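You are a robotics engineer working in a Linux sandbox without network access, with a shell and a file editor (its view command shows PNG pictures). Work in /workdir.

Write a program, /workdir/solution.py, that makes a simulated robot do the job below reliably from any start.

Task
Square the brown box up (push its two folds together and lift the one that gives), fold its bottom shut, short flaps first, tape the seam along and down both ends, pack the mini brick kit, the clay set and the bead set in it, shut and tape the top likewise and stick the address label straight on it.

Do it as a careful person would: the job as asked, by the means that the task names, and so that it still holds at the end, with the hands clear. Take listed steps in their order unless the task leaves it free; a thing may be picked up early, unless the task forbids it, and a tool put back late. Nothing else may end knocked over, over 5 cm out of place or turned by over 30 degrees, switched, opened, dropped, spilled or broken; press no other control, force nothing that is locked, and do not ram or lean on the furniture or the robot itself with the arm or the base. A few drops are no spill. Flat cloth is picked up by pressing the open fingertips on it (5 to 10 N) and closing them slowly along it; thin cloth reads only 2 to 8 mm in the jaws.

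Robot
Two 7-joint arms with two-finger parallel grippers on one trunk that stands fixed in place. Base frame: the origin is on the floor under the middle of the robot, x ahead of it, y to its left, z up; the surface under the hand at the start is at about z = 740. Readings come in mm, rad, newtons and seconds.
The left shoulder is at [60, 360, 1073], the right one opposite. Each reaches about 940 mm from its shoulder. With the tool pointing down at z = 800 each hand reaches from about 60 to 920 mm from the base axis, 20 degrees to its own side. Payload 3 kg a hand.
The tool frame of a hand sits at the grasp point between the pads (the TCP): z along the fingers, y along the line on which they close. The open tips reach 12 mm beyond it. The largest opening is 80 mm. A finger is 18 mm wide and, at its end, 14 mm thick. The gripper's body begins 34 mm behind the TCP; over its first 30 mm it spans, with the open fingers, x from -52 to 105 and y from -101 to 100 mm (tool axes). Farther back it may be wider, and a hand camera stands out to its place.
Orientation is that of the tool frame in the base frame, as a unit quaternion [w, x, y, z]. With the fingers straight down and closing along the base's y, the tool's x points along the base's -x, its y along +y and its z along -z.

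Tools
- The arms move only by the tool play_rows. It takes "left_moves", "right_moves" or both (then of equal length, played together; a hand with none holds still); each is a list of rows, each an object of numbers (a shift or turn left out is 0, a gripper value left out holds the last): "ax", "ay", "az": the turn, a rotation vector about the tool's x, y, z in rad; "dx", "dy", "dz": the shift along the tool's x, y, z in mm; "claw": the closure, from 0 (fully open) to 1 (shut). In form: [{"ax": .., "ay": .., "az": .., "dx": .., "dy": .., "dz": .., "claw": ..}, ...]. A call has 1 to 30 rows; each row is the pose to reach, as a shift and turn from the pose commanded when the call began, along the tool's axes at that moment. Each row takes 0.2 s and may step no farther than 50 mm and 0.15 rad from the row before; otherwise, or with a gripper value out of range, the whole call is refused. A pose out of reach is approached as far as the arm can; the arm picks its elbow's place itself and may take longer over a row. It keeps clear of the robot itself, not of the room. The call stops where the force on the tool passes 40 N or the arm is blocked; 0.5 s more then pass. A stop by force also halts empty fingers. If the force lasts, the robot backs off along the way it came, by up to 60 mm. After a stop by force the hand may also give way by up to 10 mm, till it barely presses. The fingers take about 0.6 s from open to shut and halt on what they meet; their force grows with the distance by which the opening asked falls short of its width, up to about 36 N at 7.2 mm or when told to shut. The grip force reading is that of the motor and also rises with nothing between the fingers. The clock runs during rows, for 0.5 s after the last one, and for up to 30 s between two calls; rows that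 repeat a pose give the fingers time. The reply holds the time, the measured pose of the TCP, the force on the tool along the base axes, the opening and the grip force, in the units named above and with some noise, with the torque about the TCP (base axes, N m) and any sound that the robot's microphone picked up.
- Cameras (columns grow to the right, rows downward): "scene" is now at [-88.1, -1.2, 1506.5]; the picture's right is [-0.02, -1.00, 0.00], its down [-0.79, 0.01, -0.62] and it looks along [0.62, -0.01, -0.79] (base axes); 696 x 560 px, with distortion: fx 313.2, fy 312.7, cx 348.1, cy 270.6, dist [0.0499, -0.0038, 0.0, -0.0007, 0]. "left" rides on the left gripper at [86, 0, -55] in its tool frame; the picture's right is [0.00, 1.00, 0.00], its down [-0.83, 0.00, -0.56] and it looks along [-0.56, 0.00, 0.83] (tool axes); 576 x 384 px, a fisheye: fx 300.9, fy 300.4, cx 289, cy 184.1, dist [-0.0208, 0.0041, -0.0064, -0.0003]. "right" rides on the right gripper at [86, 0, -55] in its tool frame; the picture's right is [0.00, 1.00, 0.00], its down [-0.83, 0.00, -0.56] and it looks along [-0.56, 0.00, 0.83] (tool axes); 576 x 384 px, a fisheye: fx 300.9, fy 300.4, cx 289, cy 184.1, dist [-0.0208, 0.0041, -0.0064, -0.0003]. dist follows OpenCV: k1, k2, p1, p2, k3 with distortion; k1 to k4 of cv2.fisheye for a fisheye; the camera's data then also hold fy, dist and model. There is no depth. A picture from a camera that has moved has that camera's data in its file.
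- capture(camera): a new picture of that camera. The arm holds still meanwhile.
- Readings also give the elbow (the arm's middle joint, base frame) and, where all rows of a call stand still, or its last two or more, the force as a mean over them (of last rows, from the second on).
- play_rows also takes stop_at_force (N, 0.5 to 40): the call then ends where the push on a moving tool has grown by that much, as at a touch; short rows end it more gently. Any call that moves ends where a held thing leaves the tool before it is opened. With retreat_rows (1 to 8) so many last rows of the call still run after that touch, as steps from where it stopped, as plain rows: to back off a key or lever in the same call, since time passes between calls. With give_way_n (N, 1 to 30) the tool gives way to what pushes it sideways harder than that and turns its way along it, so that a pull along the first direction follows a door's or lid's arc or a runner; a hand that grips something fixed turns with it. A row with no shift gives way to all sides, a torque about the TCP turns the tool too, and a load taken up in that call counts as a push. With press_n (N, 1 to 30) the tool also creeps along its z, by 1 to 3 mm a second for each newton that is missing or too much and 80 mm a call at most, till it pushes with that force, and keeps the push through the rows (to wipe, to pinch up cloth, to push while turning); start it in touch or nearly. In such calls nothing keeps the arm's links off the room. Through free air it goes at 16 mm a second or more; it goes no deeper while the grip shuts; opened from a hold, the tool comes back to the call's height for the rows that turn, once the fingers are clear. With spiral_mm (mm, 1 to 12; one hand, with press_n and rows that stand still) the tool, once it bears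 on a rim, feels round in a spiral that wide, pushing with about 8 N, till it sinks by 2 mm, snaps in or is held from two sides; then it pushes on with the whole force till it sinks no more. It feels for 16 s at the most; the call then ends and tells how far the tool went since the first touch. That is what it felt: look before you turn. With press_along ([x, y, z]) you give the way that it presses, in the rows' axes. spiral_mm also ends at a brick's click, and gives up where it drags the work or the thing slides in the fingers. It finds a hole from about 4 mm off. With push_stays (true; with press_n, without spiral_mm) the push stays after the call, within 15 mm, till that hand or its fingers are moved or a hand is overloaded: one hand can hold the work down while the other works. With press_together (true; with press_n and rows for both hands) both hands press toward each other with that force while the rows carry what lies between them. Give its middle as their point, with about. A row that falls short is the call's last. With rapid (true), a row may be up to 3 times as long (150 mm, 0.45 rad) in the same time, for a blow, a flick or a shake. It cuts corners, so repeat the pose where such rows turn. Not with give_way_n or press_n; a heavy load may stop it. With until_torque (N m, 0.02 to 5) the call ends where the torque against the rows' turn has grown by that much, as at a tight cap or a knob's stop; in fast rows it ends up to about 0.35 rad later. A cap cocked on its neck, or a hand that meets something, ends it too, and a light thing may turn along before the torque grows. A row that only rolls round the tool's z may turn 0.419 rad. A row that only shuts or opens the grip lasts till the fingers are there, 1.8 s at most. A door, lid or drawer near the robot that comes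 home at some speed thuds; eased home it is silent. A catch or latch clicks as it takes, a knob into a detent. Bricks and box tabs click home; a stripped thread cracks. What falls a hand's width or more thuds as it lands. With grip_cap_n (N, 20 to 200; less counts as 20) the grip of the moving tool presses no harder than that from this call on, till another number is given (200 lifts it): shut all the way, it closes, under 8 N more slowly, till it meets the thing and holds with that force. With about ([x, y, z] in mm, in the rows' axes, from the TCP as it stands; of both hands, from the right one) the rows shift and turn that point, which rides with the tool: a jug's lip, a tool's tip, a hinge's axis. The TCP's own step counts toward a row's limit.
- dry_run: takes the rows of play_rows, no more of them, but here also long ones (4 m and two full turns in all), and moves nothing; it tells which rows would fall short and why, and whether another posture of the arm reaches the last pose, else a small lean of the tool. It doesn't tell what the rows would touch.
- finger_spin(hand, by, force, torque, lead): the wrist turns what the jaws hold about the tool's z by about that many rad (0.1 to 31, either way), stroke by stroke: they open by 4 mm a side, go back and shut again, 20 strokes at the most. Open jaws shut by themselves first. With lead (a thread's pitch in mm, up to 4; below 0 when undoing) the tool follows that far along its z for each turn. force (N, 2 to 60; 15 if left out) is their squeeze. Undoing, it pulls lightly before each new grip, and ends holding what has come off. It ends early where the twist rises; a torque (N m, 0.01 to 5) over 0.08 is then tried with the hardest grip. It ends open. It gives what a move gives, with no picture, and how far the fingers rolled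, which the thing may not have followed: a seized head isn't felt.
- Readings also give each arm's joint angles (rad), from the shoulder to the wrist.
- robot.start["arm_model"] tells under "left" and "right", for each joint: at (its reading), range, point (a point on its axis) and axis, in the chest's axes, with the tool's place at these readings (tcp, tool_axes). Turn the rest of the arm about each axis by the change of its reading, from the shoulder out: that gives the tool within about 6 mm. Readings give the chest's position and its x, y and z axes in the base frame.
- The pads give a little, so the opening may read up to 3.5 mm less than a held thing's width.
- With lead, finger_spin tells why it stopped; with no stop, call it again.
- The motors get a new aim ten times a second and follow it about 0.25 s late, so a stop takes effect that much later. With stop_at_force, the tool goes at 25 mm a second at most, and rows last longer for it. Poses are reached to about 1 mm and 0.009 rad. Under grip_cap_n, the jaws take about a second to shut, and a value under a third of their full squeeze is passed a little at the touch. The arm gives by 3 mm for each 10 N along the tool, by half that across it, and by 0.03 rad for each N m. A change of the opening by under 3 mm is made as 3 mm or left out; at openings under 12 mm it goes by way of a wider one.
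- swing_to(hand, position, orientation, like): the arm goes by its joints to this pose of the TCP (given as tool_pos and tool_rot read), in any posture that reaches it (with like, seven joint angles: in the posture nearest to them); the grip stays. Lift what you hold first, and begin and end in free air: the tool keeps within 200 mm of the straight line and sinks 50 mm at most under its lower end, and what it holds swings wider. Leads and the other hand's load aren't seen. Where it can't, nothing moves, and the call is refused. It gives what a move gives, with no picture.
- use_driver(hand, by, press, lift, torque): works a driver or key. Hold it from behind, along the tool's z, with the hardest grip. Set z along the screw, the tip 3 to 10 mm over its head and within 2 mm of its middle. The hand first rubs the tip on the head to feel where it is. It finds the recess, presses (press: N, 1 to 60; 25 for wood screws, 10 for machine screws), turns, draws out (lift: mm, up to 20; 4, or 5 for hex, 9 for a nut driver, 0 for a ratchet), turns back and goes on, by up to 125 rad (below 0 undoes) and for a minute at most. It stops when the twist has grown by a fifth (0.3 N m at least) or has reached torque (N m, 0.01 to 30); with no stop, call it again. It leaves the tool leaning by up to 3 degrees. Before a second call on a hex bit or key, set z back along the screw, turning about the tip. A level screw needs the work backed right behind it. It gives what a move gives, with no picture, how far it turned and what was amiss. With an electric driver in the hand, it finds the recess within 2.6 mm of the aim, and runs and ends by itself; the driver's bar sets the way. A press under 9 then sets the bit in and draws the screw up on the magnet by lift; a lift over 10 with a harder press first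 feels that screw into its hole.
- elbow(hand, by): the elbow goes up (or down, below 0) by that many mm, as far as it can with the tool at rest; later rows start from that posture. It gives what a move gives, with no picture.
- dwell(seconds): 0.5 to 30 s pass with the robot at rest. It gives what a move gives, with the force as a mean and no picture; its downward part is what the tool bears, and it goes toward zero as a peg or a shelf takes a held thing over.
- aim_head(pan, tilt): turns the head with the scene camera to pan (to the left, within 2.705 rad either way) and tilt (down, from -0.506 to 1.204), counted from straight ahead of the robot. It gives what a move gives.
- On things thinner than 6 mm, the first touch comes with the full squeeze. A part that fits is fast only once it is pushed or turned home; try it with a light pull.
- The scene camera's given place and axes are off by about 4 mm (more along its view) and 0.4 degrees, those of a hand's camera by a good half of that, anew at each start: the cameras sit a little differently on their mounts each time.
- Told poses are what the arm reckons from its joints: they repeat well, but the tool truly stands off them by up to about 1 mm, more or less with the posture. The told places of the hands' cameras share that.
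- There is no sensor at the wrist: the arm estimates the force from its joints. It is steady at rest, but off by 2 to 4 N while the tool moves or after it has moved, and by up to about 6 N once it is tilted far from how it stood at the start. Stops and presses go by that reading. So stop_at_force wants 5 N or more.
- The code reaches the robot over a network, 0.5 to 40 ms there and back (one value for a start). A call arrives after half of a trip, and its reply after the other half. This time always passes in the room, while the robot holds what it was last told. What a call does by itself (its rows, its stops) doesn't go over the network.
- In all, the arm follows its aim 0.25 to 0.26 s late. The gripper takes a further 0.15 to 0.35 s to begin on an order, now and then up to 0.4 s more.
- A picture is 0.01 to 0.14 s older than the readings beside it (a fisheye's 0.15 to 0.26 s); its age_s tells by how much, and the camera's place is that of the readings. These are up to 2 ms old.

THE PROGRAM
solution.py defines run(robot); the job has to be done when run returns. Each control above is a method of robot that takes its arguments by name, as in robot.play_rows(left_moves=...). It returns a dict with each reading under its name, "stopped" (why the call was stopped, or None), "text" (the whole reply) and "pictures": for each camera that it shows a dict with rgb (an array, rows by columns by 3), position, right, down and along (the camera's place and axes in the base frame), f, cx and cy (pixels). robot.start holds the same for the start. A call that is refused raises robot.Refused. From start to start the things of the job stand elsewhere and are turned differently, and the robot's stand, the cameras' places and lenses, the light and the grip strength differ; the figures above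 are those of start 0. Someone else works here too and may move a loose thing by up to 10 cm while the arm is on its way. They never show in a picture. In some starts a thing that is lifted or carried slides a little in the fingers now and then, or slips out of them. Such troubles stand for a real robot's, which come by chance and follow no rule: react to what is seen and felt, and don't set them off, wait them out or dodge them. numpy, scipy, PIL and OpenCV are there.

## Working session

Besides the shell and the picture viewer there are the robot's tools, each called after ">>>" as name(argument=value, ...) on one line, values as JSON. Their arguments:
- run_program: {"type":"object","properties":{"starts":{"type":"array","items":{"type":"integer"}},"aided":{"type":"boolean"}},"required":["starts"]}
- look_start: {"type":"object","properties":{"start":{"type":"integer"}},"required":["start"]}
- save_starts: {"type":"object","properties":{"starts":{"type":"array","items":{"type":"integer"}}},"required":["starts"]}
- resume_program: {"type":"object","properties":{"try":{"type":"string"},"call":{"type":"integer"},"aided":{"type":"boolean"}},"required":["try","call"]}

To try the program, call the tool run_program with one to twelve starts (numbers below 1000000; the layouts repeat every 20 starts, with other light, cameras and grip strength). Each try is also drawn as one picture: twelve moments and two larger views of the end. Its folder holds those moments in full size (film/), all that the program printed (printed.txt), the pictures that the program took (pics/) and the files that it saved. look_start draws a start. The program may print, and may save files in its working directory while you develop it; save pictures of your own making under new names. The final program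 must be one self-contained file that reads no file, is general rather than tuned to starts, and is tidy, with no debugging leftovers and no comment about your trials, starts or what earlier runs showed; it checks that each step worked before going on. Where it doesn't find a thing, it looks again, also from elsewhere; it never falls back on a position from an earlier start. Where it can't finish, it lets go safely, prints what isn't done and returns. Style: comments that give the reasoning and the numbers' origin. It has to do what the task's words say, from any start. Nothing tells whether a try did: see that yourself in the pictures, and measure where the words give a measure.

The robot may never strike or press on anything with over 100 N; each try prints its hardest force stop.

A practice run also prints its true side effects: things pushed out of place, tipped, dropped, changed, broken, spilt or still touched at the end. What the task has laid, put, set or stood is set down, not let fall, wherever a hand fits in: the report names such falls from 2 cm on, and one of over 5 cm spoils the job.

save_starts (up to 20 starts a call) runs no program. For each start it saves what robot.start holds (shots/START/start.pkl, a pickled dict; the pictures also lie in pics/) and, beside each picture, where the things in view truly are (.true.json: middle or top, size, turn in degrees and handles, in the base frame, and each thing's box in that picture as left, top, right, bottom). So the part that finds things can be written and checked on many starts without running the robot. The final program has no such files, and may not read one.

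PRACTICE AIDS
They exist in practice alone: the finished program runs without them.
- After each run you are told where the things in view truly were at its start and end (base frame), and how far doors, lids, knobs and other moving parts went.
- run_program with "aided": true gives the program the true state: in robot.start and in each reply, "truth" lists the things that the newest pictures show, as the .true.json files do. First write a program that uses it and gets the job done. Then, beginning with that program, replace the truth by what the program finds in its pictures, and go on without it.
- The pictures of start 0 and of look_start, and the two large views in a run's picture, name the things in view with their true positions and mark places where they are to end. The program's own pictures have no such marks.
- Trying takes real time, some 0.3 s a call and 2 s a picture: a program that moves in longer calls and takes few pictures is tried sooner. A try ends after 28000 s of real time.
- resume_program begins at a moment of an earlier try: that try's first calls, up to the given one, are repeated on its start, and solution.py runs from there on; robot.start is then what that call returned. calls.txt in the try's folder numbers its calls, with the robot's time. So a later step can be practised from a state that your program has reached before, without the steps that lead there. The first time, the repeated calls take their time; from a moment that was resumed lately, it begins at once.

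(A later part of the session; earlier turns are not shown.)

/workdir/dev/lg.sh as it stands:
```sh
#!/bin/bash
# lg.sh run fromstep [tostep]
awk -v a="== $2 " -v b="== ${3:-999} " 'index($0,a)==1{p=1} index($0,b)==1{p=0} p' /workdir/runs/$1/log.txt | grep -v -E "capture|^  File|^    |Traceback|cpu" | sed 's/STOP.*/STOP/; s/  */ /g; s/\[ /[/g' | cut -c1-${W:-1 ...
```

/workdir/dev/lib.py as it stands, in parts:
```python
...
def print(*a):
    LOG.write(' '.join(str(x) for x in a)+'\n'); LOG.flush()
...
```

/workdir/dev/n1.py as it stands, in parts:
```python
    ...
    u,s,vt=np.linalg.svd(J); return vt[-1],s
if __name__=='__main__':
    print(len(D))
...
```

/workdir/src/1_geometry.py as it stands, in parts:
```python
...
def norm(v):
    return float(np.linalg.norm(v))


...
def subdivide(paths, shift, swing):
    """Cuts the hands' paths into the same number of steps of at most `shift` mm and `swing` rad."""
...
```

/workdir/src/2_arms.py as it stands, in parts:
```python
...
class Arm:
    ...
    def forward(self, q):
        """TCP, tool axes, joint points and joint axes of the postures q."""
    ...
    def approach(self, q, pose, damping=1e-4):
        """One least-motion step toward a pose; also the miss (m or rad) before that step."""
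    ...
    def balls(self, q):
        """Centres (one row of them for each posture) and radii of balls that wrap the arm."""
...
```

```bash
cd /workdir; cat > dev/n2.py <<'E'
exec(open('/workdir/dev/n1.py').read().split("if __name__")[0])
out=[]
for d in D:
    if d['bad']: continue
    arm=d['arm']; P=subdivide({'h':[d['aim']]+d['poses']},12,0.04)['h']
    q=d['q0'][None]; T=[]
    for p in P:
        q=arm.approach(q,p)[0]; T.append(q[0])
    q=arm.approach(q,P[-1])[0]; T=np.array(T)
    pts=arm.forward(T)[2]; el=pts[:,3]; 
    e1=arm.forward(d['q1'][None])[2][0,3]; em=arm.forward(q)[2][0,3]
    out.append((norm(e1-em),d['run'][-2:],d['h'][0],len(d['poses']),el[0].round(),em.round(),e1.round(),el[:,2].min().round(),d['q0'],d['q1']))
out.sort(key=lambda o:-o[0])
for o in out[:28]: print(round(o[0]),*o[1:])
print()
lo=[o for o in out if o[7]<1200]
lo.sort(key=lambda o:o[7])
for o in lo[::max(1,len(lo)//30)]: print(round(o[0]),*o[1:])
E
OMP_NUM_THREADS=1 python dev/n2.py
```

```text
449 35 r 11 [-132. -590. 1204.] [ -83. -645. 1143.] [ 220. -391. 1356.] 1143.0 [ 0.67 -1.31 -0.87  2.6  -0.85  1.38  0.08] [-0.09  0.27 -0.21  2.66  1.87  0.2  -2.31]
449 35 r 11 [-130. -591. 1204.] [ -81. -646. 1143.] [ 221. -391. 1355.] 1143.0 [ 0.67 -1.31 -0.87  2.59 -0.85  1.38  0.07] [-0.09  0.27 -0.2   2.65  1.87  0.2  -2.32]
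346 29 r 7 [-162. -583. 1161.] [ -60. -633. 1207.] [  87. -384. 1398.] 1161.0 [ 0.53 -1.33 -1.41  2.98 -0.7   0.87 -1.33] [ 0.04 -0.16 -0.31  2.94  1.35  0.72 -2.86]
216 29 l 18 [-102.   85. 1143.] [-230.  210. 1072.] [-126.  162. 1255.] 1072.0 [-0.78 -1.28  1.83  2.16  1.51  0.85 -0.14] [-0.56 -0.83  2.14  2.45  0.73  0.21  1.05]
211 35 l 18 [ -90.   78. 1140.] [-226.  203. 1079.] [-120.  156. 1254.] 1079.0 [-0.83 -1.29  1.83  2.09  1.54  0.87 -0.26] [-0.6  -0.82  2.18  2.44  0.94  0.14  0.73]
175 38 r 17 [  -2. -651. 1209.] [ 126. -569. 1315.] [ 102. -413. 1392.] 1209.0 [ 1.07 -1.12 -1.59  2.69 -1.37  1.16 -1.33] [ 1.01 -0.24 -0.88  2.91 -1.41  0.88 -0.55]
93 35 r 4 [ -55. -629. 1218.] [ -18. -626. 1246.] [ -22. -564. 1315.] 1218.0 [-2.21  1.24  2.15  2.94 -0.94  1.35  1.25] [-2.29  0.84  2.08  3.01 -0.97  0.9   1.2 ]
83 38 l 7 [-139.  176. 1255.] [-141.  118. 1161.] [ -87.  110. 1223.] 1161.0 [-0.44 -0.91  1.77  2.28  2.06  0.33 -1.73] [-0.8  -0.94  2.13  2.03  2.49  0.22 -2.17]
73 38 l 4 [-166.  194. 1240.] [-162.  155. 1197.] [-119.  157. 1256.] 1197.0 [-0.34 -1.06  1.39  2.25  1.41  0.58 -1.06] [-0.55 -0.88  1.86  2.22  1.89  0.18 -1.5 ]
61 38 l 4 [-174.  217. 1251.] [-175.  174. 1203.] [-140.  175. 1253.] 1203.0 [-0.25 -1.03  1.35  2.3   1.52  0.62 -1.28] [-0.44 -0.91  1.77  2.28  2.06  0.33 -1.73]
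55 38 l 7 [-118.  158. 1258.] [-119.  100. 1157.] [ -83.   94. 1198.] 1157.0 [-0.55 -0.88  1.86  2.22  1.89  0.18 -1.5 ] [-0.85 -1.03  2.15  1.96  2.32  0.13 -1.85]
36 35 l 30 [-119.  155. 1254.] [ -86.  126. 1248.] [ -61.  133. 1274.] 1217.0 [-0.6  -0.82  2.18  2.44  0.94  0.14  0.73] [-0.78 -0.79  1.96  2.26  0.12  0.17  0.59]
35 29 r 16 [  82. -438. 1389.] [-136. -619. 1110.] [-148. -603. 1139.] 1110.0 [ 0.86 -0.29 -0.96  2.05 -0.25  1.62 -0.  ] [ 0.65 -1.51 -0.97  2.79 -0.43  1.17 -1.1 ]
27 29 l 26 [ 114.  212. 1359.] [ 120.  156. 1321.] [ 136.  175. 1331.] 1321.0 [ 1.7   0.33 -1.05  2.06  0.36  0.95  0.06] [ 1.46  0.45 -0.73  2.07  0.44  0.77  0.06]
26 35 r 20 [ -22. -564. 1315.] [ 117. -476. 1373.] [ 114. -451. 1382.] 1315.0 [-2.29  0.84  2.08  3.01 -0.97  0.9   1.2 ] [-1.89  0.29  1.82  2.96 -0.84  0.36  1.24]
25 35 l 12 [-136.  100. 1106.] [ -85.   68. 1046.] [ -76.   63. 1068.] 1038.0 [-0.69 -1.38  1.93  2.82  2.39  0.54 -2.3 ] [-0.91 -1.48  2.    2.67  2.54  0.62 -2.44]
20 35 l 13 [ -55.  132. 1277.] [ 129.  317. 1389.] [ 141.  334. 1388.] 1277.0 [-0.87 -1.04  0.86  2.42  0.71  1.57  1.35] [-0.97  0.04  1.43  1.87  0.12  1.58  0.45]
20 29 l 6 [-104.  118. 1219.] [-115.   94. 1144.] [-109.   96. 1162.] 1144.0 [-0.71 -1.18  1.25  2.01  1.09  1.32 -0.03] [-0.74 -1.25  1.71  2.18  1.42  0.93 -0.12]
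19 29 l 30 [-126.  163. 1255.] [ -88.  134. 1257.] [ -75.  138. 1271.] 1236.0 [-0.56 -0.83  2.14  2.45  0.73  0.21  1.05] [-0.72 -0.81  1.91  2.28  0.1   0.26  0.71]
19 29 r 20 [  19. -569. 1321.] [ 139. -477. 1368.] [ 136. -460. 1375.] 1321.0 [-2.12  0.79  2.01  2.95 -0.98  0.89  1.16] [-1.64  0.32  1.64  2.9  -0.89  0.4   1.22]
18 38 r 4 [-119. -620. 1158.] [-135. -619. 1111.] [-136. -615. 1129.] 1111.0 [ 0.71 -1.4  -1.2   2.21 -0.35  1.7  -2.04] [ 0.66 -1.41 -1.51  2.37 -0.56  1.5  -2.21]
16 35 l 13 [ -56.  133. 1278.] [ 130.  318. 1389.] [ 140.  331. 1388.] 1278.0 [-0.86 -1.04  0.86  2.42  0.71  1.57  1.35] [-0.92  0.03  1.37  1.87  0.13  1.58  0.44]
15 35 l 3 [  39.   85. 1249.] [  53.   77. 1235.] [  39.   79. 1238.] 1235.0 [-1.21 -0.92  1.83  2.67  1.44  0.89  1.09] [-1.22 -0.94  1.9   2.67  1.57  0.83  1.03]
14 35 l 3 [  41.   87. 1252.] [  55.   78. 1239.] [  42.   82. 1244.] 1239.0 [-1.21 -0.9   1.83  2.67  1.44  0.87  1.09] [-1.22 -0.92  1.91  2.67  1.56  0.81  1.03]
13 29 r 4 [-148. -603. 1139.] [-163. -586. 1148.] [-162. -583. 1160.] 1133.0 [ 0.65 -1.51 -0.97  2.79 -0.43  1.17 -1.1 ] [ 0.53 -1.33 -1.41  2.98 -0.7   0.87 -1.33]
12 29 r 20 [ 192. -304. 1366.] [ 158. -251. 1365.] [ 157. -262. 1369.] 1336.0 [-2.14 -0.34  1.75  2.32  0.91  2.   -1.54] [-1.71 -0.35  1.6   2.71  1.64  1.11 -3.17]
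10 35 l 21 [ 191.  160. 1295.] [ -56.   83. 1201.] [ -50.   84. 1210.] 1201.0 [-1.84 -0.69  2.01  1.85  1.49  2.08 -1.15] [-0.93 -1.04  1.9   2.52  2.52  1.   -2.52]
10 29 l 20 [ 261.  141. 1208.] [ -21.   74. 1209.] [ -16.   77. 1217.] 1208.0 [-2.08 -0.99  2.16  1.33  1.51  2.33 -1.19] [-1.03 -1.03  1.82  2.4   2.34  1.03 -2.45]

25 35 l 12 [-136.  100. 1106.] [ -85.   68. 1046.] [ -76.   63. 1068.] 1038.0 [-0.69 -1.38  1.93  2.82  2.39  0.54 -2.3 ] [-0.91 -1.48  2.    2.67  2.54  0.62 -2.44]
2 35 l 6 [ -64.   58. 1093.] [ -82.   78. 1158.] [ -82.   79. 1160.] 1093.0 [-0.94 -1.44  1.83  2.69  2.37  0.67 -2.43] [-0.84 -1.34  1.39  2.73  1.83  0.72 -2.29]
2 29 r 1 [  65. -684. 1114.] [  66. -684. 1113.] [  67. -684. 1114.] 1113.0 [-1.8   1.38  1.34  2.26 -0.28  2.    0.04] [-1.8   1.38  1.34  2.26 -0.28  2.    0.04]
1 29 l 4 [ -71.   64. 1115.] [ -92.   84. 1158.] [ -92.   84. 1157.] 1115.0 [-0.91 -1.36  1.89  2.48  2.6   1.19 -2.33] [-0.8  -1.3   1.59  2.62  2.32  1.29 -2.25]
1 38 r 7 [ -70. -648. 1155.] [ -66. -656. 1129.] [ -65. -657. 1129.] 1129.0 [ 0.88 -1.32 -1.53  2.39 -0.51  1.32 -2.16] [ 0.92 -1.33 -1.79  2.5  -0.7   1.11 -2.21]
1 35 l 3 [ -14.   48. 1134.] [ -15.   48. 1135.] [ -15.   48. 1135.] 1134.0 [-1.09 -1.28  1.93  2.41  1.78  1.17 -1.96] [-1.09 -1.28  1.93  2.41  1.78  1.17 -1.95]
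0 35 l 28 [ -18.   49. 1137.] [  -1.   49. 1151.] [  -0.   49. 1151.] 1136.0 [-1.08 -1.28  1.92  2.38  1.75  1.16 -1.9 ] [-1.14 -1.22  2.    2.24  2.07  1.16 -1.97]
2 29 r 1 [ 266. -605. 1138.] [ 266. -605. 1138.] [ 266. -604. 1140.] 1138.0 [-1.13  1.31  1.38  2.17 -0.74  1.48 -1.93] [-1.13  1.31  1.38  2.17 -0.74  1.48 -1.93]
4 35 l 1 [  34.   42. 1143.] [  35.   42. 1142.] [  38.   42. 1143.] 1142.0 [-1.26 -1.24  1.98  1.68  1.28  1.04  1.42] [-1.26 -1.24  1.99  1.67  1.28  1.03  1.42]
3 29 r 2 [  75. -677. 1152.] [  77. -677. 1148.] [  78. -677. 1150.] 1148.0 [-1.78  1.27  1.42  2.16 -0.17  2.12  0.02] [-1.77  1.28  1.41  2.15 -0.19  2.11  0.01]
1 29 l 1 [ 277.  129. 1151.] [ 277.  128. 1150.] [ 277.  129. 1150.] 1150.0 [-2.12 -1.17  2.22  1.3   1.54  2.25 -1.32] [-2.12 -1.17  2.22  1.3   1.54  2.25 -1.32]
1 29 l 1 [  28.   45. 1152.] [  29.   44. 1151.] [  30.   44. 1151.] 1151.0 [-1.23 -1.22  1.99  1.78  1.29  0.99  1.48] [-1.24 -1.22  2.    1.78  1.29  0.98  1.47]
2 35 l 1 [ 267.  121. 1155.] [ 267.  121. 1154.] [ 268.  122. 1154.] 1154.0 [-2.06 -1.17  2.14  1.37  1.49  2.32 -1.42] [-2.07 -1.17  2.14  1.36  1.5   2.32 -1.42]
3 35 l 2 [ 238.  100. 1158.] [ 238.  100. 1158.] [ 240.  101. 1157.] 1158.0 [-2.01 -1.11  2.44  1.37  0.81  0.96 -1.51] [-2.01 -1.11  2.44  1.37  0.81  0.96 -1.51]
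3 29 r 8 [ 359. -354. 1205.] [ 371. -387. 1169.] [ 371. -389. 1167.] 1160.0 [-0.25  1.07  1.29  1.25  0.23  1.84  1.4 ] [-0.34  1.17  1.17  1.49  0.09  1.68  1.22]
2 29 r 1 [  69. -674. 1163.] [  69. -674. 1163.] [  71. -673. 1165.] 1163.0 [-1.81  1.25  1.48  2.15 -0.11  2.15  0.04] [-1.8   1.25  1.48  2.15 -0.11  2.15  0.04]
3 29 l 1 [ 370.  318. 1166.] [ 371.  318. 1165.] [ 370.  319. 1168.] 1165.0 [-0.13  1.23  1.44  2.   -1.98  1.06  1.33] [-0.13  1.23  1.44  2.   -1.98  1.06  1.33]
2 27 l 3 [ 370.  322. 1167.] [ 367.  325. 1178.] [ 366.  325. 1180.] 1167.0 [-0.14  1.24  1.44  1.98 -1.98  1.05  1.31] [-0.15  1.2   1.48  1.98 -1.92  1.06  1.28]
1 29 l 1 [ 237.  103. 1169.] [ 237.  103. 1169.] [ 236.  102. 1170.] 1169.0 [-1.94 -1.13  2.08  1.7   1.77  2.15 -1.31] [-1.94 -1.13  2.09  1.7   1.77  2.15 -1.31]
1 38 r 1 [-152. -588. 1170.] [-152. -588. 1171.] [-152. -588. 1170.] 1170.0 [ 0.56 -1.2  -1.78  2.75 -0.66  1.01 -2.26] [ 0.56 -1.2  -1.78  2.75 -0.67  1.01 -2.26]
4 27 r 18 [ -79. -638. 1173.] [ 118. -645. 1221.] [ 115. -647. 1219.] 1173.0 [ 0.84 -1.3  -1.37  2.68 -0.55  0.88 -1.68] [ 1.49 -1.01 -1.88  2.44  0.05  1.19 -0.85]
1 35 l 10 [ 370.  339. 1174.] [ 347.  359. 1228.] [ 348.  360. 1227.] 1174.0 [-0.21  1.21  1.47  2.12 -1.99  1.08  1.39] [-0.29  1.06  1.57  2.37 -2.    1.4   1.91]
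1 35 l 7 [ 253.  148. 1230.] [ 261.  124. 1176.] [ 261.  124. 1175.] 1176.0 [-2.06 -0.93  2.11  1.51  1.35  2.36 -1.38] [-2.06 -1.09  2.21  1.48  1.44  2.23 -1.43]
0 35 l 2 [ -20.   61. 1177.] [ -20.   61. 1177.] [ -20.   61. 1177.] 1177.0 [-1.05 -1.17  1.83  1.88  1.24  1.22  1.4 ] [-1.05 -1.17  1.83  1.88  1.24  1.22  1.4 ]
5 29 r 2 [ 365. -410. 1180.] [ 363. -411. 1185.] [ 364. -414. 1180.] 1180.0 [-0.41  1.13  1.18  1.59  0.1   1.65  1.17] [-0.43  1.13  1.2   1.59  0.1   1.66  1.19]
3 29 r 3 [ 166. -646. 1189.] [ 147. -655. 1183.] [ 146. -656. 1181.] 1184.0 [-1.5   1.19  1.5   2.29 -0.04  1.74  0.45] [-1.56  1.2   1.49  2.3  -0.07  1.78  0.4 ]
1 35 r 1 [ 160. -650. 1186.] [ 165. -648. 1185.] [ 165. -648. 1185.] 1185.0 [ 1.65 -1.11 -1.93  2.64 -1.74  1.16 -0.45] [ 1.67 -1.12 -1.93  2.64 -1.73  1.16 -0.43]
1 35 r 5 [ 104. -645. 1226.] [ 155. -650. 1189.] [ 155. -650. 1190.] 1189.0 [ 1.43 -1.07 -1.57  2.72 -1.45  1.26 -0.57] [ 1.63 -1.11 -1.91  2.65 -1.72  1.16 -0.46]
3 29 r 17 [ 332. -224. 1193.] [ 199. -566. 1285.] [ 200. -568. 1282.] 1193.0 [ 0.23  1.04  1.01  1.76 -1.06  1.    0.11] [-1.29  0.94  1.93  2.5  -0.79  1.26 -0.02]
1 38 l 1 [ -77.   90. 1196.] [ -75.   90. 1196.] [ -76.   90. 1197.] 1196.0 [-0.87 -1.03  2.16  1.93  2.29  0.12 -1.83] [-0.88 -1.03  2.17  1.93  2.28  0.12 -1.83]
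2 35 l 1 [ -48.   79. 1200.] [ -47.   78. 1199.] [ -47.   79. 1201.] 1199.0 [-0.95 -1.06  1.94  2.51  2.55  1.   -2.53] [-0.95 -1.06  1.94  2.51  2.56  1.01 -2.53]
```

```bash
cd /workdir; cat >> dev/n2.py <<'E'
print('----')
E
cat > dev/n3.py <<'E'
exec(open('/workdir/dev/n1.py').read().split("if __name__")[0])
out=[]
for d in D:
    if d['bad']: continue
    arm=d['arm']; P=subdivide({'h':[d['aim']]+d['poses']},12,0.04)['h']
    q=d['q0'][None]; T=[]
    for p in P:
        q=arm.approach(q,p)[0]; T.append(q[0])
    q=arm.approach(q,P[-1])[0]; T=np.array(T)
    tcp,R,pts,ax=arm.forward(T); el=pts[:,3]; 
    e1=arm.forward(d['q1'][None])[2][0,3]; em=arm.forward(q)[2][0,3]
    sh,wr=pts[:,1],pts[:,5]; n=(wr-sh)/np.linalg.norm(wr-sh,axis=1,keepdims=True); up=Z-n*n[:,2:]; up/=np.linalg.norm(up,axis=1,keepdims=True)
    e=el-sh; sw=np.degrees(np.arctan2((np.cross(up,e)*n).sum(1),(up*e).sum(1)))
    out.append((norm(e1-em),d['run'][-2:],d['h'][0],len(d['poses']),el[:,0].min().round(),el[:,2].min().round(),'swivel',sw[[0,-1]].round(),np.abs(sw).max().round(),'len',d['len'].round(1),'wr',wr[0].round(),wr[-1].round(),'lim',np.minimum(T-arm.low,arm.high-T).min(0)))
out.sort(key=lambda o:o[4])
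for o in out[:42]: print(round(o[0]),*o[1:])
E
OMP_NUM_THREADS=1 python dev/n3.py
```

```text
Traceback (most recent call last):
  File "/workdir/dev/n3.py", line 14, in <module>
    out.append((norm(e1-em),d['run'][-2:],d['h'][0],len(d['poses']),el[:,0].min().round(),el[:,2].min().round(),'swivel',sw[[0,-1]].round(),np.abs(sw).max().round(),'len',d['len'].round(1),'wr',wr[0].round(),wr[-1].round(),'lim',np.minimum(T-arm.low,arm.high-T).min(0)))
                                                                                                                                                                           ~^^^^^^^
KeyError: 'len'
```

```bash
cd /workdir; sed -i "s/'len',d\['len'\].round(1),//" dev/n3.py; OMP_NUM_THREADS=1 python dev/n3.py
```

```text
216 29 l 18 -237.0 1072.0 swivel [69. 82.] 82.0 wr [ 227.  -86. 1013.] [ 44. -48. 958.] lim [2.08 0.23 0.99 0.62 1.35 1.38 1.43]
211 35 l 18 -234.0 1079.0 swivel [69. 80.] 81.0 wr [ 235. -102. 1013.] [ 52. -45. 955.] lim [2.03 0.26 0.97 0.6  1.25 1.33 1.61]
0 38 l 1 -213.0 1159.0 swivel [83. 83.] 83.0 wr [ 103.  -24. 1217.] [ 103.  -24. 1217.] lim [2.59 0.35 1.62 0.64 1.16 1.51 2.35]
1 38 r 6 -185.0 1174.0 swivel [70. 79.] 79.0 wr [ 203. -617. 1037.] [ 201. -633. 1253.] lim [2.36 0.37 1.18 0.25 2.26 1.64 1.41]
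1 38 l 1 -184.0 1255.0 swivel [62. 62.] 62.0 wr [ 103.  -25. 1217.] [ 103.  -25. 1217.] lim [2.7  0.69 1.58 0.64 1.34 1.2  2.34]
3 38 r 4 -178.0 1169.0 swivel [79. 74.] 79.0 wr [ 204. -657. 1255.] [ 205. -646. 1112.] lim [2.38 0.39 1.41 0.34 2.39 1.64 1.49]
0 38 r 5 -178.0 1167.0 swivel [74. 79.] 79.0 wr [ 205. -647. 1112.] [ 204. -657. 1255.] lim [2.38 0.38 1.41 0.34 2.39 1.64 1.49]
0 38 r 2 -178.0 1183.0 swivel [78. 78.] 78.0 wr [ 201. -632. 1253.] [ 201. -632. 1253.] lim [2.41 0.38 1.82 0.45 2.68 1.68 1.68]
1 38 r 16 -175.0 1182.0 swivel [79. 14.] 79.0 wr [ 204. -657. 1255.] [ 359. -545. 1353.] lim [2.38 0.39 1.78 0.48 2.55 1.53 1.66]
61 38 l 4 -175.0 1203.0 swivel [62. 63.] 63.0 wr [ 110.  -53. 1216.] [ 103.  -74. 1077.] lim [2.47 0.62 1.17 0.71 0.82 1.08 2.06]
1 38 l 1 -174.0 1250.0 swivel [62. 62.] 62.0 wr [ 110.  -53. 1216.] [ 110.  -53. 1216.] lim [2.61 0.69 1.52 0.73 1.33 1.2  2.36]
1 35 l 6 -173.0 1107.0 swivel [75. 80.] 80.0 wr [ 218.  184. 1208.] [230. 158. 973.] lim [2.18 0.33 0.94 0.11 0.47 1.09 1.34]
1 35 l 1 -171.0 1170.0 swivel [75. 75.] 75.0 wr [ 218.  184. 1208.] [ 218.  184. 1208.] lim [2.35 0.33 1.84 0.18 1.58 1.33 1.69]
7 38 r 16 -171.0 1189.0 swivel [ 4. 78.] 78.0 wr [ 489. -431. 1354.] [ 204. -656. 1256.] lim [2.39 0.41 1.78 0.45 2.67 1.52 1.64]
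0 38 r 1 -171.0 1184.0 swivel [79. 79.] 79.0 wr [ 204. -657. 1255.] [ 204. -657. 1255.] lim [2.38 0.39 1.78 0.52 2.65 1.64 1.66]
0 38 r 1 -171.0 1184.0 swivel [79. 79.] 79.0 wr [ 204. -657. 1255.] [ 204. -657. 1255.] lim [2.38 0.39 1.78 0.52 2.65 1.64 1.66]
0 38 r 1 -171.0 1184.0 swivel [79. 79.] 79.0 wr [ 204. -657. 1255.] [ 204. -657. 1255.] lim [2.38 0.39 1.78 0.52 2.65 1.64 1.66]
0 38 r 1 -171.0 1184.0 swivel [79. 79.] 79.0 wr [ 204. -657. 1255.] [ 204. -657. 1255.] lim [2.38 0.39 1.78 0.52 2.65 1.64 1.66]
0 38 r 1 -171.0 1184.0 swivel [79. 79.] 79.0 wr [ 204. -657. 1255.] [ 204. -657. 1255.] lim [2.38 0.39 1.78 0.52 2.65 1.64 1.66]
0 38 l 1 -167.0 1240.0 swivel [64. 64.] 64.0 wr [ 124.  -68. 1208.] [ 124.  -68. 1208.] lim [2.52 0.67 1.47 0.78 1.45 1.16 2.58]
13 29 r 4 -166.0 1133.0 swivel [84. 77.] 84.0 wr [ 226. -538. 1239.] [ 221. -525. 1094.] lim [2.22 0.22 1.43 0.06 2.12 1.47 2.35]
73 38 l 4 -166.0 1197.0 swivel [64. 63.] 64.0 wr [ 124.  -68. 1208.] [ 116.  -89. 1065.] lim [2.39 0.61 1.12 0.76 0.96 0.98 2.29]
1 38 r 4 -166.0 1179.0 swivel [77. 72.] 77.0 wr [ 211. -683. 1259.] [ 212. -673. 1116.] lim [2.36 0.45 1.39 0.43 2.42 1.61 1.44]
2 38 r 16 -164.0 1200.0 swivel [13. 76.] 76.0 wr [ 359. -545. 1353.] [ 211. -682. 1259.] lim [2.36 0.46 1.74 0.52 2.55 1.53 1.59]
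1 38 r 4 -163.0 1171.0 swivel [69. 70.] 70.0 wr [ 203. -616. 1009.] [ 203. -617. 1037.] lim [2.31 0.51 1.08 0.26 2.19 1.58 1.39]
346 29 r 7 -162.0 1161.0 swivel [74. 63.] 74.0 wr [ 221. -523. 1096.] [ 231. -488.  986.] lim [1.97 0.4  0.97 0.03 1.86 0.97 2.31]
0 38 r 7 -162.0 1168.0 swivel [72. 69.] 72.0 wr [ 212. -673. 1116.] [ 207. -633. 1010.] lim [2.29 0.47 1.08 0.32 2.2  1.61 1.37]
0 38 r 1 -160.0 1199.0 swivel [77. 77.] 77.0 wr [ 211. -683. 1259.] [ 211. -683. 1259.] lim [2.36 0.45 1.74 0.6  2.66 1.61 1.6 ]
36 35 l 30 -158.0 1217.0 swivel [38. 47.] 57.0 wr [ 67. -26. 960.] [ 173.  -82. 1039.] lim [2.13 0.69 0.65 0.6  1.92 0.71 1.26]
1 38 r 1 -153.0 1170.0 swivel [69. 69.] 69.0 wr [ 204. -620. 1009.] [ 204. -618. 1009.] lim [2.3  0.53 1.08 0.28 2.19 1.59 1.39]
1 38 r 1 -153.0 1170.0 swivel [69. 69.] 69.0 wr [ 204. -618. 1009.] [ 204. -617. 1009.] lim [2.31 0.53 1.08 0.27 2.19 1.58 1.39]
1 38 r 1 -153.0 1171.0 swivel [69. 69.] 69.0 wr [ 204. -617. 1009.] [ 203. -616. 1009.] lim [2.31 0.53 1.08 0.27 2.19 1.58 1.39]
1 38 r 1 -152.0 1170.0 swivel [69. 69.] 69.0 wr [ 205. -625. 1009.] [ 205. -624. 1009.] lim [2.3  0.52 1.08 0.29 2.2  1.6  1.38]
0 38 r 1 -152.0 1170.0 swivel [69. 69.] 69.0 wr [ 205. -624. 1009.] [ 205. -623. 1009.] lim [2.3  0.52 1.08 0.29 2.2  1.59 1.38]
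1 38 r 1 -152.0 1170.0 swivel [69. 69.] 69.0 wr [ 205. -623. 1009.] [ 205. -621. 1009.] lim [2.3  0.52 1.08 0.29 2.2  1.59 1.38]
1 38 r 1 -152.0 1170.0 swivel [69. 69.] 69.0 wr [ 205. -621. 1009.] [ 204. -620. 1009.] lim [2.3  0.53 1.08 0.28 2.2  1.59 1.38]
0 38 r 1 -151.0 1168.0 swivel [69. 69.] 69.0 wr [ 207. -633. 1010.] [ 206. -630. 1010.] lim [2.29 0.52 1.08 0.31 2.2  1.61 1.37]
0 38 r 1 -151.0 1169.0 swivel [69. 69.] 69.0 wr [ 206. -630. 1010.] [ 206. -628. 1010.] lim [2.29 0.52 1.08 0.31 2.2  1.6  1.38]
1 38 r 1 -151.0 1169.0 swivel [69. 69.] 69.0 wr [ 206. -628. 1010.] [ 206. -627. 1010.] lim [2.3  0.52 1.08 0.3  2.2  1.6  1.38]
1 38 r 1 -151.0 1169.0 swivel [69. 69.] 69.0 wr [ 206. -627. 1010.] [ 205. -625. 1009.] lim [2.3  0.52 1.08 0.3  2.2  1.6  1.38]
19 29 l 30 -145.0 1236.0 swivel [40. 46.] 53.0 wr [ 68. -24. 969.] [ 176.  -73. 1051.] lim [2.16 0.76 0.7  0.59 2.14 0.77 1.02]
449 35 r 11 -144.0 1143.0 swivel [75. 70.] 75.0 wr [ 247. -552. 1301.] [ 255. -572.  956.] lim [2.   0.39 0.89 0.19 0.94 1.4  1.75]
```

```bash
cd /workdir; cat > dev/n4.py <<'E'
exec(open('/workdir/dev/n1.py').read().split("if __name__")[0])
out=[]
for d in D:
    if d['bad']: continue
    arm=d['arm']; P=subdivide({'h':[d['aim']]+d['poses']},12,0.04)['h']
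    q=d['q0'][None]; T=[]
    for p in P:
        q=arm.approach(q,p)[0]; T.append(q[0])
    q=arm.approach(q,P[-1])[0]; T=np.array(T)
    e1=arm.forward(d['q1'][None])[2][0,3]; em=arm.forward(q)[2][0,3]
    c,r=arm.balls(T); c1=arm.balls(d['q1'][None])[0]
    own=np.linalg.norm(c[:,[2,3,8,9,12,13,14,15,16,17,18,19,20]][:,:,None]-c[:,[0,1,6,10]][:,None],axis=3)-r[[2,3,8,9,12,13,14,15,16,17,18,19,20]][:,None]-63
    own1=np.linalg.norm(c1[:,[2,3,8,9,12,13,14,15,16,17,18,19,20]][:,:,None]-c1[:,[0,1,6,10]][:,None],axis=3)-r[[2,3,8,9,12,13,14,15,16,17,18,19,20]][:,None]-63
    mast=[int((np.hypot(c[...,0]-x0,c[...,1])-r).min()) for x0 in (-100,-150,-200,-250,-300)]
    mast1=[int((np.hypot(c1[...,0]-x0,c1[...,1])-r).min()) for x0 in (-100,-150,-200,-250,-300)]
    out.append((norm(e1-em),d['run'][-2:],d['h'][0],len(d['poses']),int(own.min()),int(own1.min()),mast,mast1))
out.sort(key=lambda o:-o[0])
for o in out[:24]: print(round(o[0]),*o[1:])
print('own')
for o in sorted(out,key=lambda o:o[4])[:24]: print(round(o[0]),*o[1:])
print('mast')
for o in sorted(out,key=lambda o:o[6][2])[:30]: print(round(o[0]),*o[1:])
E
OMP_NUM_THREADS=1 python dev/n4.py; ls runs/047_start38/film
```

```text
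449 35 r 11 37 142 [272, 294, 321, 352, 386] [279, 306, 337, 372, 409]
449 35 r 11 37 144 [272, 294, 321, 352, 386] [279, 306, 337, 372, 410]
346 29 r 7 -1 57 [271, 293, 321, 352, 386] [275, 301, 332, 366, 403]
216 29 l 18 154 164 [-37, -12, 16, 46, 75] [-2, 14, 52, 96, 144]
211 35 l 18 149 165 [-40, -13, 15, 44, 75] [-8, 12, 53, 98, 146]
175 38 r 17 20 37 [285, 304, 328, 356, 389] [283, 301, 326, 355, 388]
93 35 r 4 6 11 [279, 299, 324, 353, 386] [277, 297, 322, 352, 386]
83 38 l 7 194 256 [-46, -26, 22, 72, 116] [-27, 22, 68, 100, 140]
73 38 l 4 188 209 [-16, -12, 23, 68, 116] [-16, 13, 57, 104, 145]
61 38 l 4 176 194 [-23, 0, 24, 64, 109] [-5, 11, 47, 91, 137]
55 38 l 7 209 262 [-56, -6, 43, 82, 120] [-19, 28, 59, 96, 138]
36 35 l 30 165 218 [-28, -6, 27, 70, 117] [28, 67, 92, 127, 167]
35 29 r 16 91 92 [273, 294, 321, 352, 386] [272, 294, 321, 352, 386]
27 29 l 26 252 257 [151, 194, 239, 285, 332] [175, 218, 262, 309, 356]
26 35 r 20 10 19 [277, 297, 322, 352, 386] [293, 310, 333, 361, 393]
25 35 l 12 61 111 [0, 23, 54, 80, 117] [6, 27, 62, 105, 151]
20 35 l 13 180 265 [45, 79, 120, 165, 211] [291, 324, 360, 398, 438]
20 29 l 6 214 214 [-20, 27, 49, 86, 128] [-11, 28, 51, 87, 130]
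19 29 l 30 164 214 [-20, 1, 37, 81, 128] [17, 65, 89, 121, 160]
19 29 r 20 25 31 [282, 301, 326, 355, 387] [306, 323, 345, 371, 402]
18 38 r 4 188 184 [273, 294, 321, 352, 386] [273, 294, 321, 352, 386]
16 35 l 13 180 265 [45, 78, 119, 164, 211] [288, 321, 357, 395, 436]
15 35 l 3 87 87 [64, 110, 157, 206, 255] [60, 106, 154, 202, 251]
14 35 l 3 87 88 [66, 111, 159, 207, 256] [63, 109, 157, 205, 254]
own
346 29 r 7 -1 57 [271, 293, 321, 352, 386] [275, 301, 332, 366, 403]
93 35 r 4 6 11 [279, 299, 324, 353, 386] [277, 297, 322, 352, 386]
26 35 r 20 10 19 [277, 297, 322, 352, 386] [293, 310, 333, 361, 393]
13 29 r 4 14 14 [271, 293, 321, 352, 386] [271, 293, 321, 353, 388]
1 35 l 6 15 62 [19, 35, 54, 80, 116] [19, 34, 54, 80, 117]
3 35 r 26 17 19 [11, 36, 74, 119, 165] [13, 40, 80, 125, 172]
3 35 r 12 17 61 [12, 36, 74, 119, 165] [11, 37, 76, 121, 168]
2 35 r 8 19 34 [281, 300, 325, 354, 387] [282, 301, 325, 354, 387]
175 38 r 17 20 37 [285, 304, 328, 356, 389] [283, 301, 326, 355, 388]
19 29 r 20 25 31 [282, 301, 326, 355, 387] [306, 323, 345, 371, 402]
3 29 r 4 25 24 [279, 298, 323, 353, 386] [283, 301, 326, 355, 387]
2 29 r 8 31 45 [288, 306, 330, 358, 390] [289, 307, 330, 358, 390]
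4 29 r 26 32 32 [21, 67, 111, 156, 202] [23, 69, 117, 166, 216]
2 29 r 12 32 71 [21, 66, 108, 153, 199] [28, 67, 108, 153, 199]
5 35 r 4 33 33 [279, 299, 324, 353, 386] [279, 299, 324, 353, 386]
2 38 r 17 34 74 [278, 298, 323, 353, 386] [282, 301, 325, 354, 387]
2 35 r 5 34 151 [280, 299, 324, 354, 387] [281, 300, 325, 354, 387]
449 35 r 11 37 142 [272, 294, 321, 352, 386] [279, 306, 337, 372, 409]
449 35 r 11 37 144 [272, 294, 321, 352, 386] [279, 306, 337, 372, 410]
4 29 r 28 39 53 [281, 300, 325, 354, 387] [286, 304, 328, 357, 389]
3 29 r 1 44 44 [293, 310, 333, 361, 393] [292, 310, 333, 361, 392]
2 29 r 6 44 87 [278, 298, 323, 353, 386] [278, 298, 323, 353, 386]
2 29 r 9 44 64 [229, 235, 250, 271, 298] [230, 237, 251, 272, 299]
2 29 r 1 44 44 [292, 310, 333, 361, 392] [292, 310, 333, 361, 392]
mast
211 35 l 18 149 165 [-40, -13, 15, 44, 75] [-8, 12, 53, 98, 146]
216 29 l 18 154 164 [-37, -12, 16, 46, 75] [-2, 14, 52, 96, 144]
83 38 l 7 194 256 [-46, -26, 22, 72, 116] [-27, 22, 68, 100, 140]
73 38 l 4 188 209 [-16, -12, 23, 68, 116] [-16, 13, 57, 104, 145]
61 38 l 4 176 194 [-23, 0, 24, 64, 109] [-5, 11, 47, 91, 137]
36 35 l 30 165 218 [-28, -6, 27, 70, 117] [28, 67, 92, 127, 167]
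19 29 l 30 164 214 [-20, 1, 37, 81, 128] [17, 65, 89, 121, 160]
0 38 l 1 161 161 [0, 24, 40, 64, 100] [0, 24, 40, 64, 100]
55 38 l 7 209 262 [-56, -6, 43, 82, 120] [-19, 28, 59, 96, 138]
20 29 l 6 214 214 [-20, 27, 49, 86, 128] [-11, 28, 51, 87, 130]
1 35 l 7 97 144 [12, 27, 49, 83, 124] [14, 27, 49, 85, 127]
1 35 l 1 144 147 [13, 27, 49, 85, 127] [13, 27, 49, 85, 128]
1 35 l 1 150 150 [12, 27, 49, 85, 128] [13, 27, 49, 85, 128]
1 35 l 9 129 129 [7, 27, 49, 84, 125] [9, 40, 56, 87, 126]
1 35 l 1 149 149 [12, 27, 49, 85, 128] [12, 27, 49, 85, 128]
1 35 l 1 148 149 [12, 27, 49, 85, 127] [12, 27, 49, 85, 127]
0 35 l 1 146 147 [12, 27, 49, 85, 127] [13, 27, 49, 85, 128]
0 38 l 1 197 197 [0, 25, 49, 86, 129] [0, 25, 49, 86, 129]
0 35 l 1 147 148 [12, 27, 49, 85, 127] [12, 27, 49, 85, 127]
3 29 l 7 215 220 [-12, 25, 50, 87, 130] [-5, 25, 50, 88, 132]
4 35 l 7 231 238 [0, 22, 53, 93, 137] [6, 22, 53, 94, 139]
1 35 l 6 231 231 [-6, 24, 53, 93, 137] [0, 24, 53, 93, 138]
1 35 l 4 97 98 [17, 39, 53, 84, 124] [17, 38, 53, 84, 124]
25 35 l 12 61 111 [0, 23, 54, 80, 117] [6, 27, 62, 105, 151]
1 35 l 6 15 62 [19, 35, 54, 80, 116] [19, 34, 54, 80, 117]
4 35 l 18 131 300 [8, 35, 56, 87, 126] [250, 291, 327, 356, 388]
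3 29 l 21 134 164 [3, 22, 56, 98, 143] [3, 23, 61, 106, 153]
2 29 l 5 104 136 [10, 23, 57, 99, 144] [12, 31, 67, 110, 157]
1 29 l 4 109 108 [3, 22, 57, 100, 146] [10, 23, 57, 100, 146]
4 35 l 15 127 127 [10, 32, 59, 92, 132] [26, 41, 59, 92, 132]
00_0s.png
01_16s.png
02_33s.png
03_52s.png
04_76s.png
05_101s.png
06_147s.png
07_164s.png
08_216s.png
09_256s.png
10_319s.png
11_360s.png
```

View /workdir/runs/047_start38/film.png

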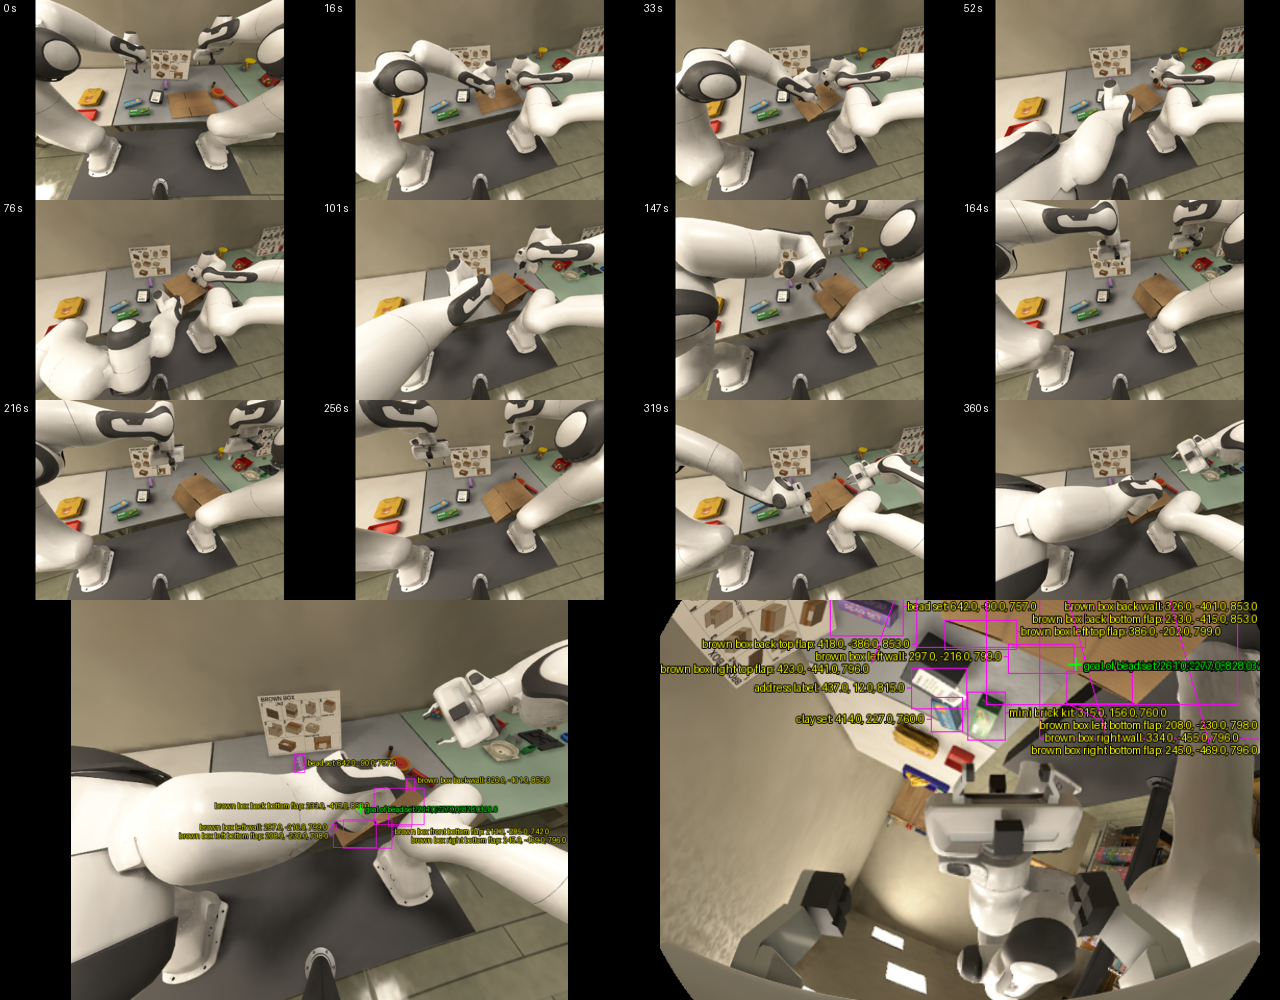

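```bash
cd /workdir; cat dev/slides.py; for r in 03 04; do python dev/slides.py $r; done 2>&1 | cut -c1-200 | tail -60; grep -l "left the tool" runs/*/log.txt runs/*/printed.txt 2>/dev/null; ls runs | sed 's/.*start//' | sort -n | uniq -c | tr '\n' ' '
```

```text
import re,sys,glob
for f in sorted(sum([glob.glob(f'/workdir/runs/{a}*/log.txt') for a in sys.argv[1:]],[])):
    last=None; o=[]
    for l in open(f):
        m=re.search(r'#(\d+) \S+ (\w+).* (\w+)@\[([^\]]*)\] y(\S+) t(\S+) g(\d+)',l)
        if 'left the tool' in l and '#' in l: o.append('DROP'+l.split()[0]+l.split()[2])
        if m:
            v=[int(x) for x in m[4].split()]; n=int(m[1])
            if last and last[0]==m[3] and n-last[2]<6:
                if max(abs(a-b) for a,b in zip(v,last[1]))>2 and m[3]!='bel': o.append(f'#{n}{m[2]}{last[1]}->{v}')
            else: o.append(f'|{m[3]}{v}g{m[7]}')
            last=(m[3],v,n)
    print(f.split('/')[-2],' '.join(o).replace(', ',','))
030_start7 
031_start7 
032_start7 
033_start7 
034_start7 
035_start7 
036_start7 
037_start7 
038_start7 
039_start7 
040_start7 
041_start22 
041_start24 
041_start27 
041_start38 
044_start22 
044_start24 DROP#328take
044_start27 
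044_start38 
045_start27 |gun[-45,17,-1]g22
046_start22 |set[2,0,21]g20 |set[-1,0,18]g20 |gun[-40,17,13]g43 |kit[14,-30,32]g34 #385take[14,-30,32]->[12,-31,51] |kit[5,0,21]g16 |set[4,0,21]g17 |set[0,0,18]g17 |gun[-40,18,12]g43 |bel[4,25,44]g40
046_start24 |gun[-39,17,12]g36 |kit[-4,0,21]g18 |set[-2,0,21]g18 |set[3,0,19]g17 DROP#383pack_set |set[2,0,18]g17 |gun[-40,17,12]g36 |bel[-2,25,43]g36
046_start27 |gun[-41,17,14]g22 #163start_tape[-40,21,14]->[-43,18,15] #193finish_tape[-42,20,15]->[-43,17,15] #212swing[-46,14,14]->[-44,18,16] DROP#214set_down
046_start38 |gun[-40,17,12]g24 #202start_tape[-40,20,13]->[-42,17,13] #231finish_tape[-41,20,12]->[-42,17,13] #251set_down[-45,13,12]->[-44,17,14] |gun[-40,17,13]g24 #329clear_hands[-39,23,13]->[-42,1
047_start27 |gun[-42,17,12]g22 DROP#144start_tape
047_start29 |gun[-41,17,13]g33 |kit[-1,0,22]g18 |set[0,0,21]g19 |set[0,0,19]g18 |gun[-41,17,13]g32 |bel[2,25,50]g33
047_start35 |gun[-42,17,14]g41 |kit[0,0,21]g21 |set[-2,0,22]g17 #412pack_set[-3,-1,21]->[-3,0,25] |set[-2,0,17]g21 #441pack_set[-2,0,16]->[-1,0,27] |gun[-42,17,13]g41 |bel[0,25,47]g40
047_start38 
runs/044_start24/log.txt
runs/046_start24/log.txt
runs/046_start27/log.txt
runs/047_start27/log.txt
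runs/044_start24/printed.txt
runs/046_start24/printed.txt
runs/046_start27/printed.txt
runs/047_start27/printed.txt
      2 0       1 1       1 2       1 3       1 4       1 6      37 7       1 14       1 15       3 22       3 24       5 27       1 29       1 35       4 38 
```

```bash
cd /workdir; grep -n "left the tool\|== 7\|== 8\|== 12" runs/047_start27/log.txt | cut -c1-200; W=200 dev/lg.sh 047_start27 7 8 | sed 's/box\[.*//' | head -50
```

```text
168:== 7 fetch_gun (call 135, 165s)
180:== 8 start_tape (call 143, 174s)
181:  #144 178s start_tape R[ 438 -617 1162] F[-1 -1  0] w0.0 gap152(15, 6) ql[-0.1  1.2  1.4  2.  -2.   1.   1.3] qr[-0.9 -0.5  0.2  2.3  0.4  1.1 -1.1] STOP stopped in row 17 (right hand): the held 
194:<run_path>.Stopped: stopped in row 17 (right hand): the held thing left the tool; the commanded pose is now the measured one
== 7 fetch_gun (call 135, 165s)
 #136 168s enter L[419 -227 943] F[2 -1 20] w80.1 T[0.2 0.4 -0.1] R[441 -616 1129] F[0 -2 -1] w64.4 
 #137 dry right_moves left_moves ok
 #138 170s take_gun L[418 -227 943] F[1 -1 20] w80.1 R[442 -615 878] F[0 -1 1] w64.4 
 find tape gun: [479.6 -592.6 10.7] (0.0s) err [0.6 3.4 0.7]
 #140 171s take_gun L[418 -227 943] F[1 -1 20] w80.1 R[439 -617 808] F[-1 -2 1] w64.4 
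 #141 172s take_gun L[418 -227 943] F[1 -2 20] w80.1 R[439 -617 769] F[-2 -2 1] w64.4 
 find tape gun: NO (0.0s)
 #143 174s grip L[418 -227 943] F[1 -2 19] w80.1 R[439 -618 768] F[-2 -3 0] w22.1 gun@[-42 17 12] y10 t0 g22 
```

```bash
cd /workdir; for r in 29 35; do W=200 dev/lg.sh 047_start$r 28 29 | sed 's/box\[.*//' | grep -v refit | head -24; done; ls runs/047_start29/pics | tail -12; ls runs/047_start35/pics | tail -12
```

```text
== 28 stick_label (call 591, 725s)
 #592 726s rise L[372 -116 1000] F[0 2 1] w80.0 R[456 -495 1000] F[0 0 0] w64.0 
 #593 728s enter R[479 -388 1130] F[2 0 -1] w80.0 
 #594 731s swing swing_to L[479 93 1130] F[4 1 -2] w80.0 T[-0.1 0.5 -0. ] ql[-1.1 -0.2 1.5 1.9 0.3 1.6 0.3] 
 #595 731s enter L[479 93 1130] F[4 1 -2] w80.0 T[-0.1 0.5 -0.1] R[480 -387 1130] F[2 1 -2] w80.0 
 #596 dry left_moves right_moves ok
 #600 734s enter R[501 -440 1130] F[2 -1 -1] w31.7 
 #601 737s swing swing_to L[520 179 1130] F[0 0 1] w80.0 ql[-1.5 0.9 2.2 2.5 -1.6 1.1 -0.1] 
 #602 738s enter L[520 179 1130] F[0 0 1] w32.5 R[501 -440 1130] F[1 0 0] w31.7 
 #603 dry left_moves right_moves ok
 #604 740s peel_label L[520 178 882] F[-1 1 3] w32.5 
 find address label: [608.3 183.1 183.6] (0.0s) err [-0.7 -2.9 -0.4]
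 #606 743s peel_label L[562 180 840] F[-4 1 1] w32.7 
 #607 744s grip L[564 181 842] F[-1 2 6] w0.4 bel@[2 25 50] y-87 t0 g33 
 #608 747s peel_label L[584 181 895] F[-2 1 1] w0.2 bel@[2 -1 60] y-86 t45 g33 
 #609 748s peel_label L[586 182 1038] F[-1 1 1] w0.2 bel@[2 -8 59] y-86 t51 g33 
 #611 750s rise L[586 182 1130] F[0 1 2] w0.2 R[501 -440 1130] F[2 0 0] w31.7 bel@[2 -7 60] y-87 t52 g33 
 #612 754s enter L[381 -146 1130] F[5 1 0] w0.4 R[500 -446 1130] F[1 0 0] w31.7 bel@[2 -5 60] y159 t61 g32 
 #613 dry left_moves right_moves ok
 #614 755s stick_label L[380 -146 955] F[3 2 1] w0.2 bel@[2 -6 59] y159 t64 g34 
 #615 759s stick_label L[399 -99 882] F[2 0 2] w0.2 bel@[2 30 45] y159 t6 g33 
 #616 761s stick_label dwell bel@[2 30 46] y159 t6 g33 
 #617 762s grip L[399 -99 882] F[2 0 2] w8.6 
 #618 766s stick_label L[415 -57 915] F[4 0 -1] w8.6 
== 28 stick_label (call 591, 733s)
 #592 734s rise L[378 -140 999] F[-2 1 -3] w79.7 T[-0.3 -0.5 -0. ] R[390 -518 1000] F[-2 0 -1] w64.3 
 #593 737s swing swing_to L[481 63 1130] F[0 -1 -1] w79.7 ql[-1.3 -0.2 1.7 1.8 0.4 1.6 0.3] 
 #594 740s swing swing_to R[481 -418 1130] F[1 -1 -2] w64.3 qr[-0.5 -0.2 0.4 2.1 0. 1.6 -0.2] 
 #595 741s enter L[481 62 1129] F[-1 0 1] w79.7 R[481 -418 1130] F[1 -1 -1] w79.9 
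 #596 dry left_moves right_moves ok
 #600 743s enter R[500 -440 1130] F[2 -2 -1] w32.4 T[0.3 0.3 -0.2] 
 #601 746s swing swing_to L[427 219 1130] F[-3 1 -3] w79.7 T[0. -0.5 -0.2] ql[-0.5 -1.4 1. 2.9 1.3 0.8 -2. ] 
 #602 748s enter L[427 219 1130] F[-3 1 -3] w31.9 T[0. -0.5 -0.1] R[500 -440 1130] F[1 -2 -1] w32.4 
 #603 dry left_moves right_moves ok
 #604 750s peel_label L[427 218 883] F[-3 1 -2] w31.9 T[-0. -0.5 0. ] 
 find address label: [520.1 221.7 179.1] (0.0s) err [-0.9 1.7 0.1]
 #606 753s peel_label L[474 222 841] F[-8 2 -2] w32.2 T[-0.3 -0.6 -0.3] 
 #607 755s grip L[475 222 841] F[-2 2 -2] w0.2 T[-0.2 -0.5 -0.1] bel@[0 25 47] y-91 t0 g40 
 #608 757s peel_label L[496 222 895] F[-2 3 -3] w0.2 bel@[-1 -3 57] y-91 t46 g41 
 #609 759s peel_label L[498 222 1038] F[-2 1 -5] w0.2 T[-0.3 -0.7 -0.1] bel@[-1 -7 55] y-91 t52 g40 
 #611 760s rise L[498 222 1131] F[-3 2 -4] w0.2 T[-0.3 -0.5 -0.1] R[500 -440 1130] F[1 0 -1] w32.4 bel@[-1 -7 56] y-91 t51 g41 
 #612 761s enter R[500 -472 1131] F[0 -1 -1] w32.4 bel@[-1 -8 56] y-91 t53 g41 
 REFUSED swing_to it found no way there; nothing moved
 #613 762s enter R[500 -471 1131] F[0 -1 0] w32.4 bel@[-1 -8 56] y-91 t53 g41 
 #614 765s swing swing_to L[382 -172 1130] F[0 -1 -1] w0.2 bel@[-1 -6 56] y152 t63 g41 ql[-0.1 0.1 1. 1.9 0.6 0.9 -3. ] 
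 #615 dry left_moves right_moves ok
 #616 767s stick_label L[382 -172 956] F[0 0 -2] w0.2 bel@[-1 -6 56] y152 t63 g41 
 #617 771s stick_label L[406 -127 882] F[-1 -1 0] w0.2 bel@[-1 29 43] y152 t10 g41 
685_scene.json
685_scene.png
686_left.json
686_left.png
687_right.json
687_right.png
688_scene.json
688_scene.png
689_left.json
689_left.png
690_right.json
690_right.png
690_scene.json
690_scene.png
691_left.json
691_left.png
692_right.json
692_right.png
693_scene.json
693_scene.png
694_left.json
694_left.png
695_right.json
695_right.png
```

```bash
cd /workdir; python - <<'E'
from PIL import Image
import glob
fs=[]
for r in (29,35):
    for n in range(603,614):
        fs+=glob.glob(f'runs/047_start{r}/pics/{n}_left.png')
print(fs)
ims=[Image.open(f) for f in fs[:4]]
m=Image.new('RGB',(1152,384*((len(ims)+1)//2)))
for i,im in enumerate(ims): m.paste(im,((i%2)*576,(i//2)*384))
m.save('m.png')
E
```

```text
[]Traceback (most recent call last):
    fh = fp.fileno()
         ^^^^^^^^^
AttributeError: '_idat' object has no attribute 'fileno'

During handling of the above exception, another exception occurred:

Traceback (most recent call last):
  File "<stdin>", line 11, in <module>
ValueError: cannot write empty image
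```

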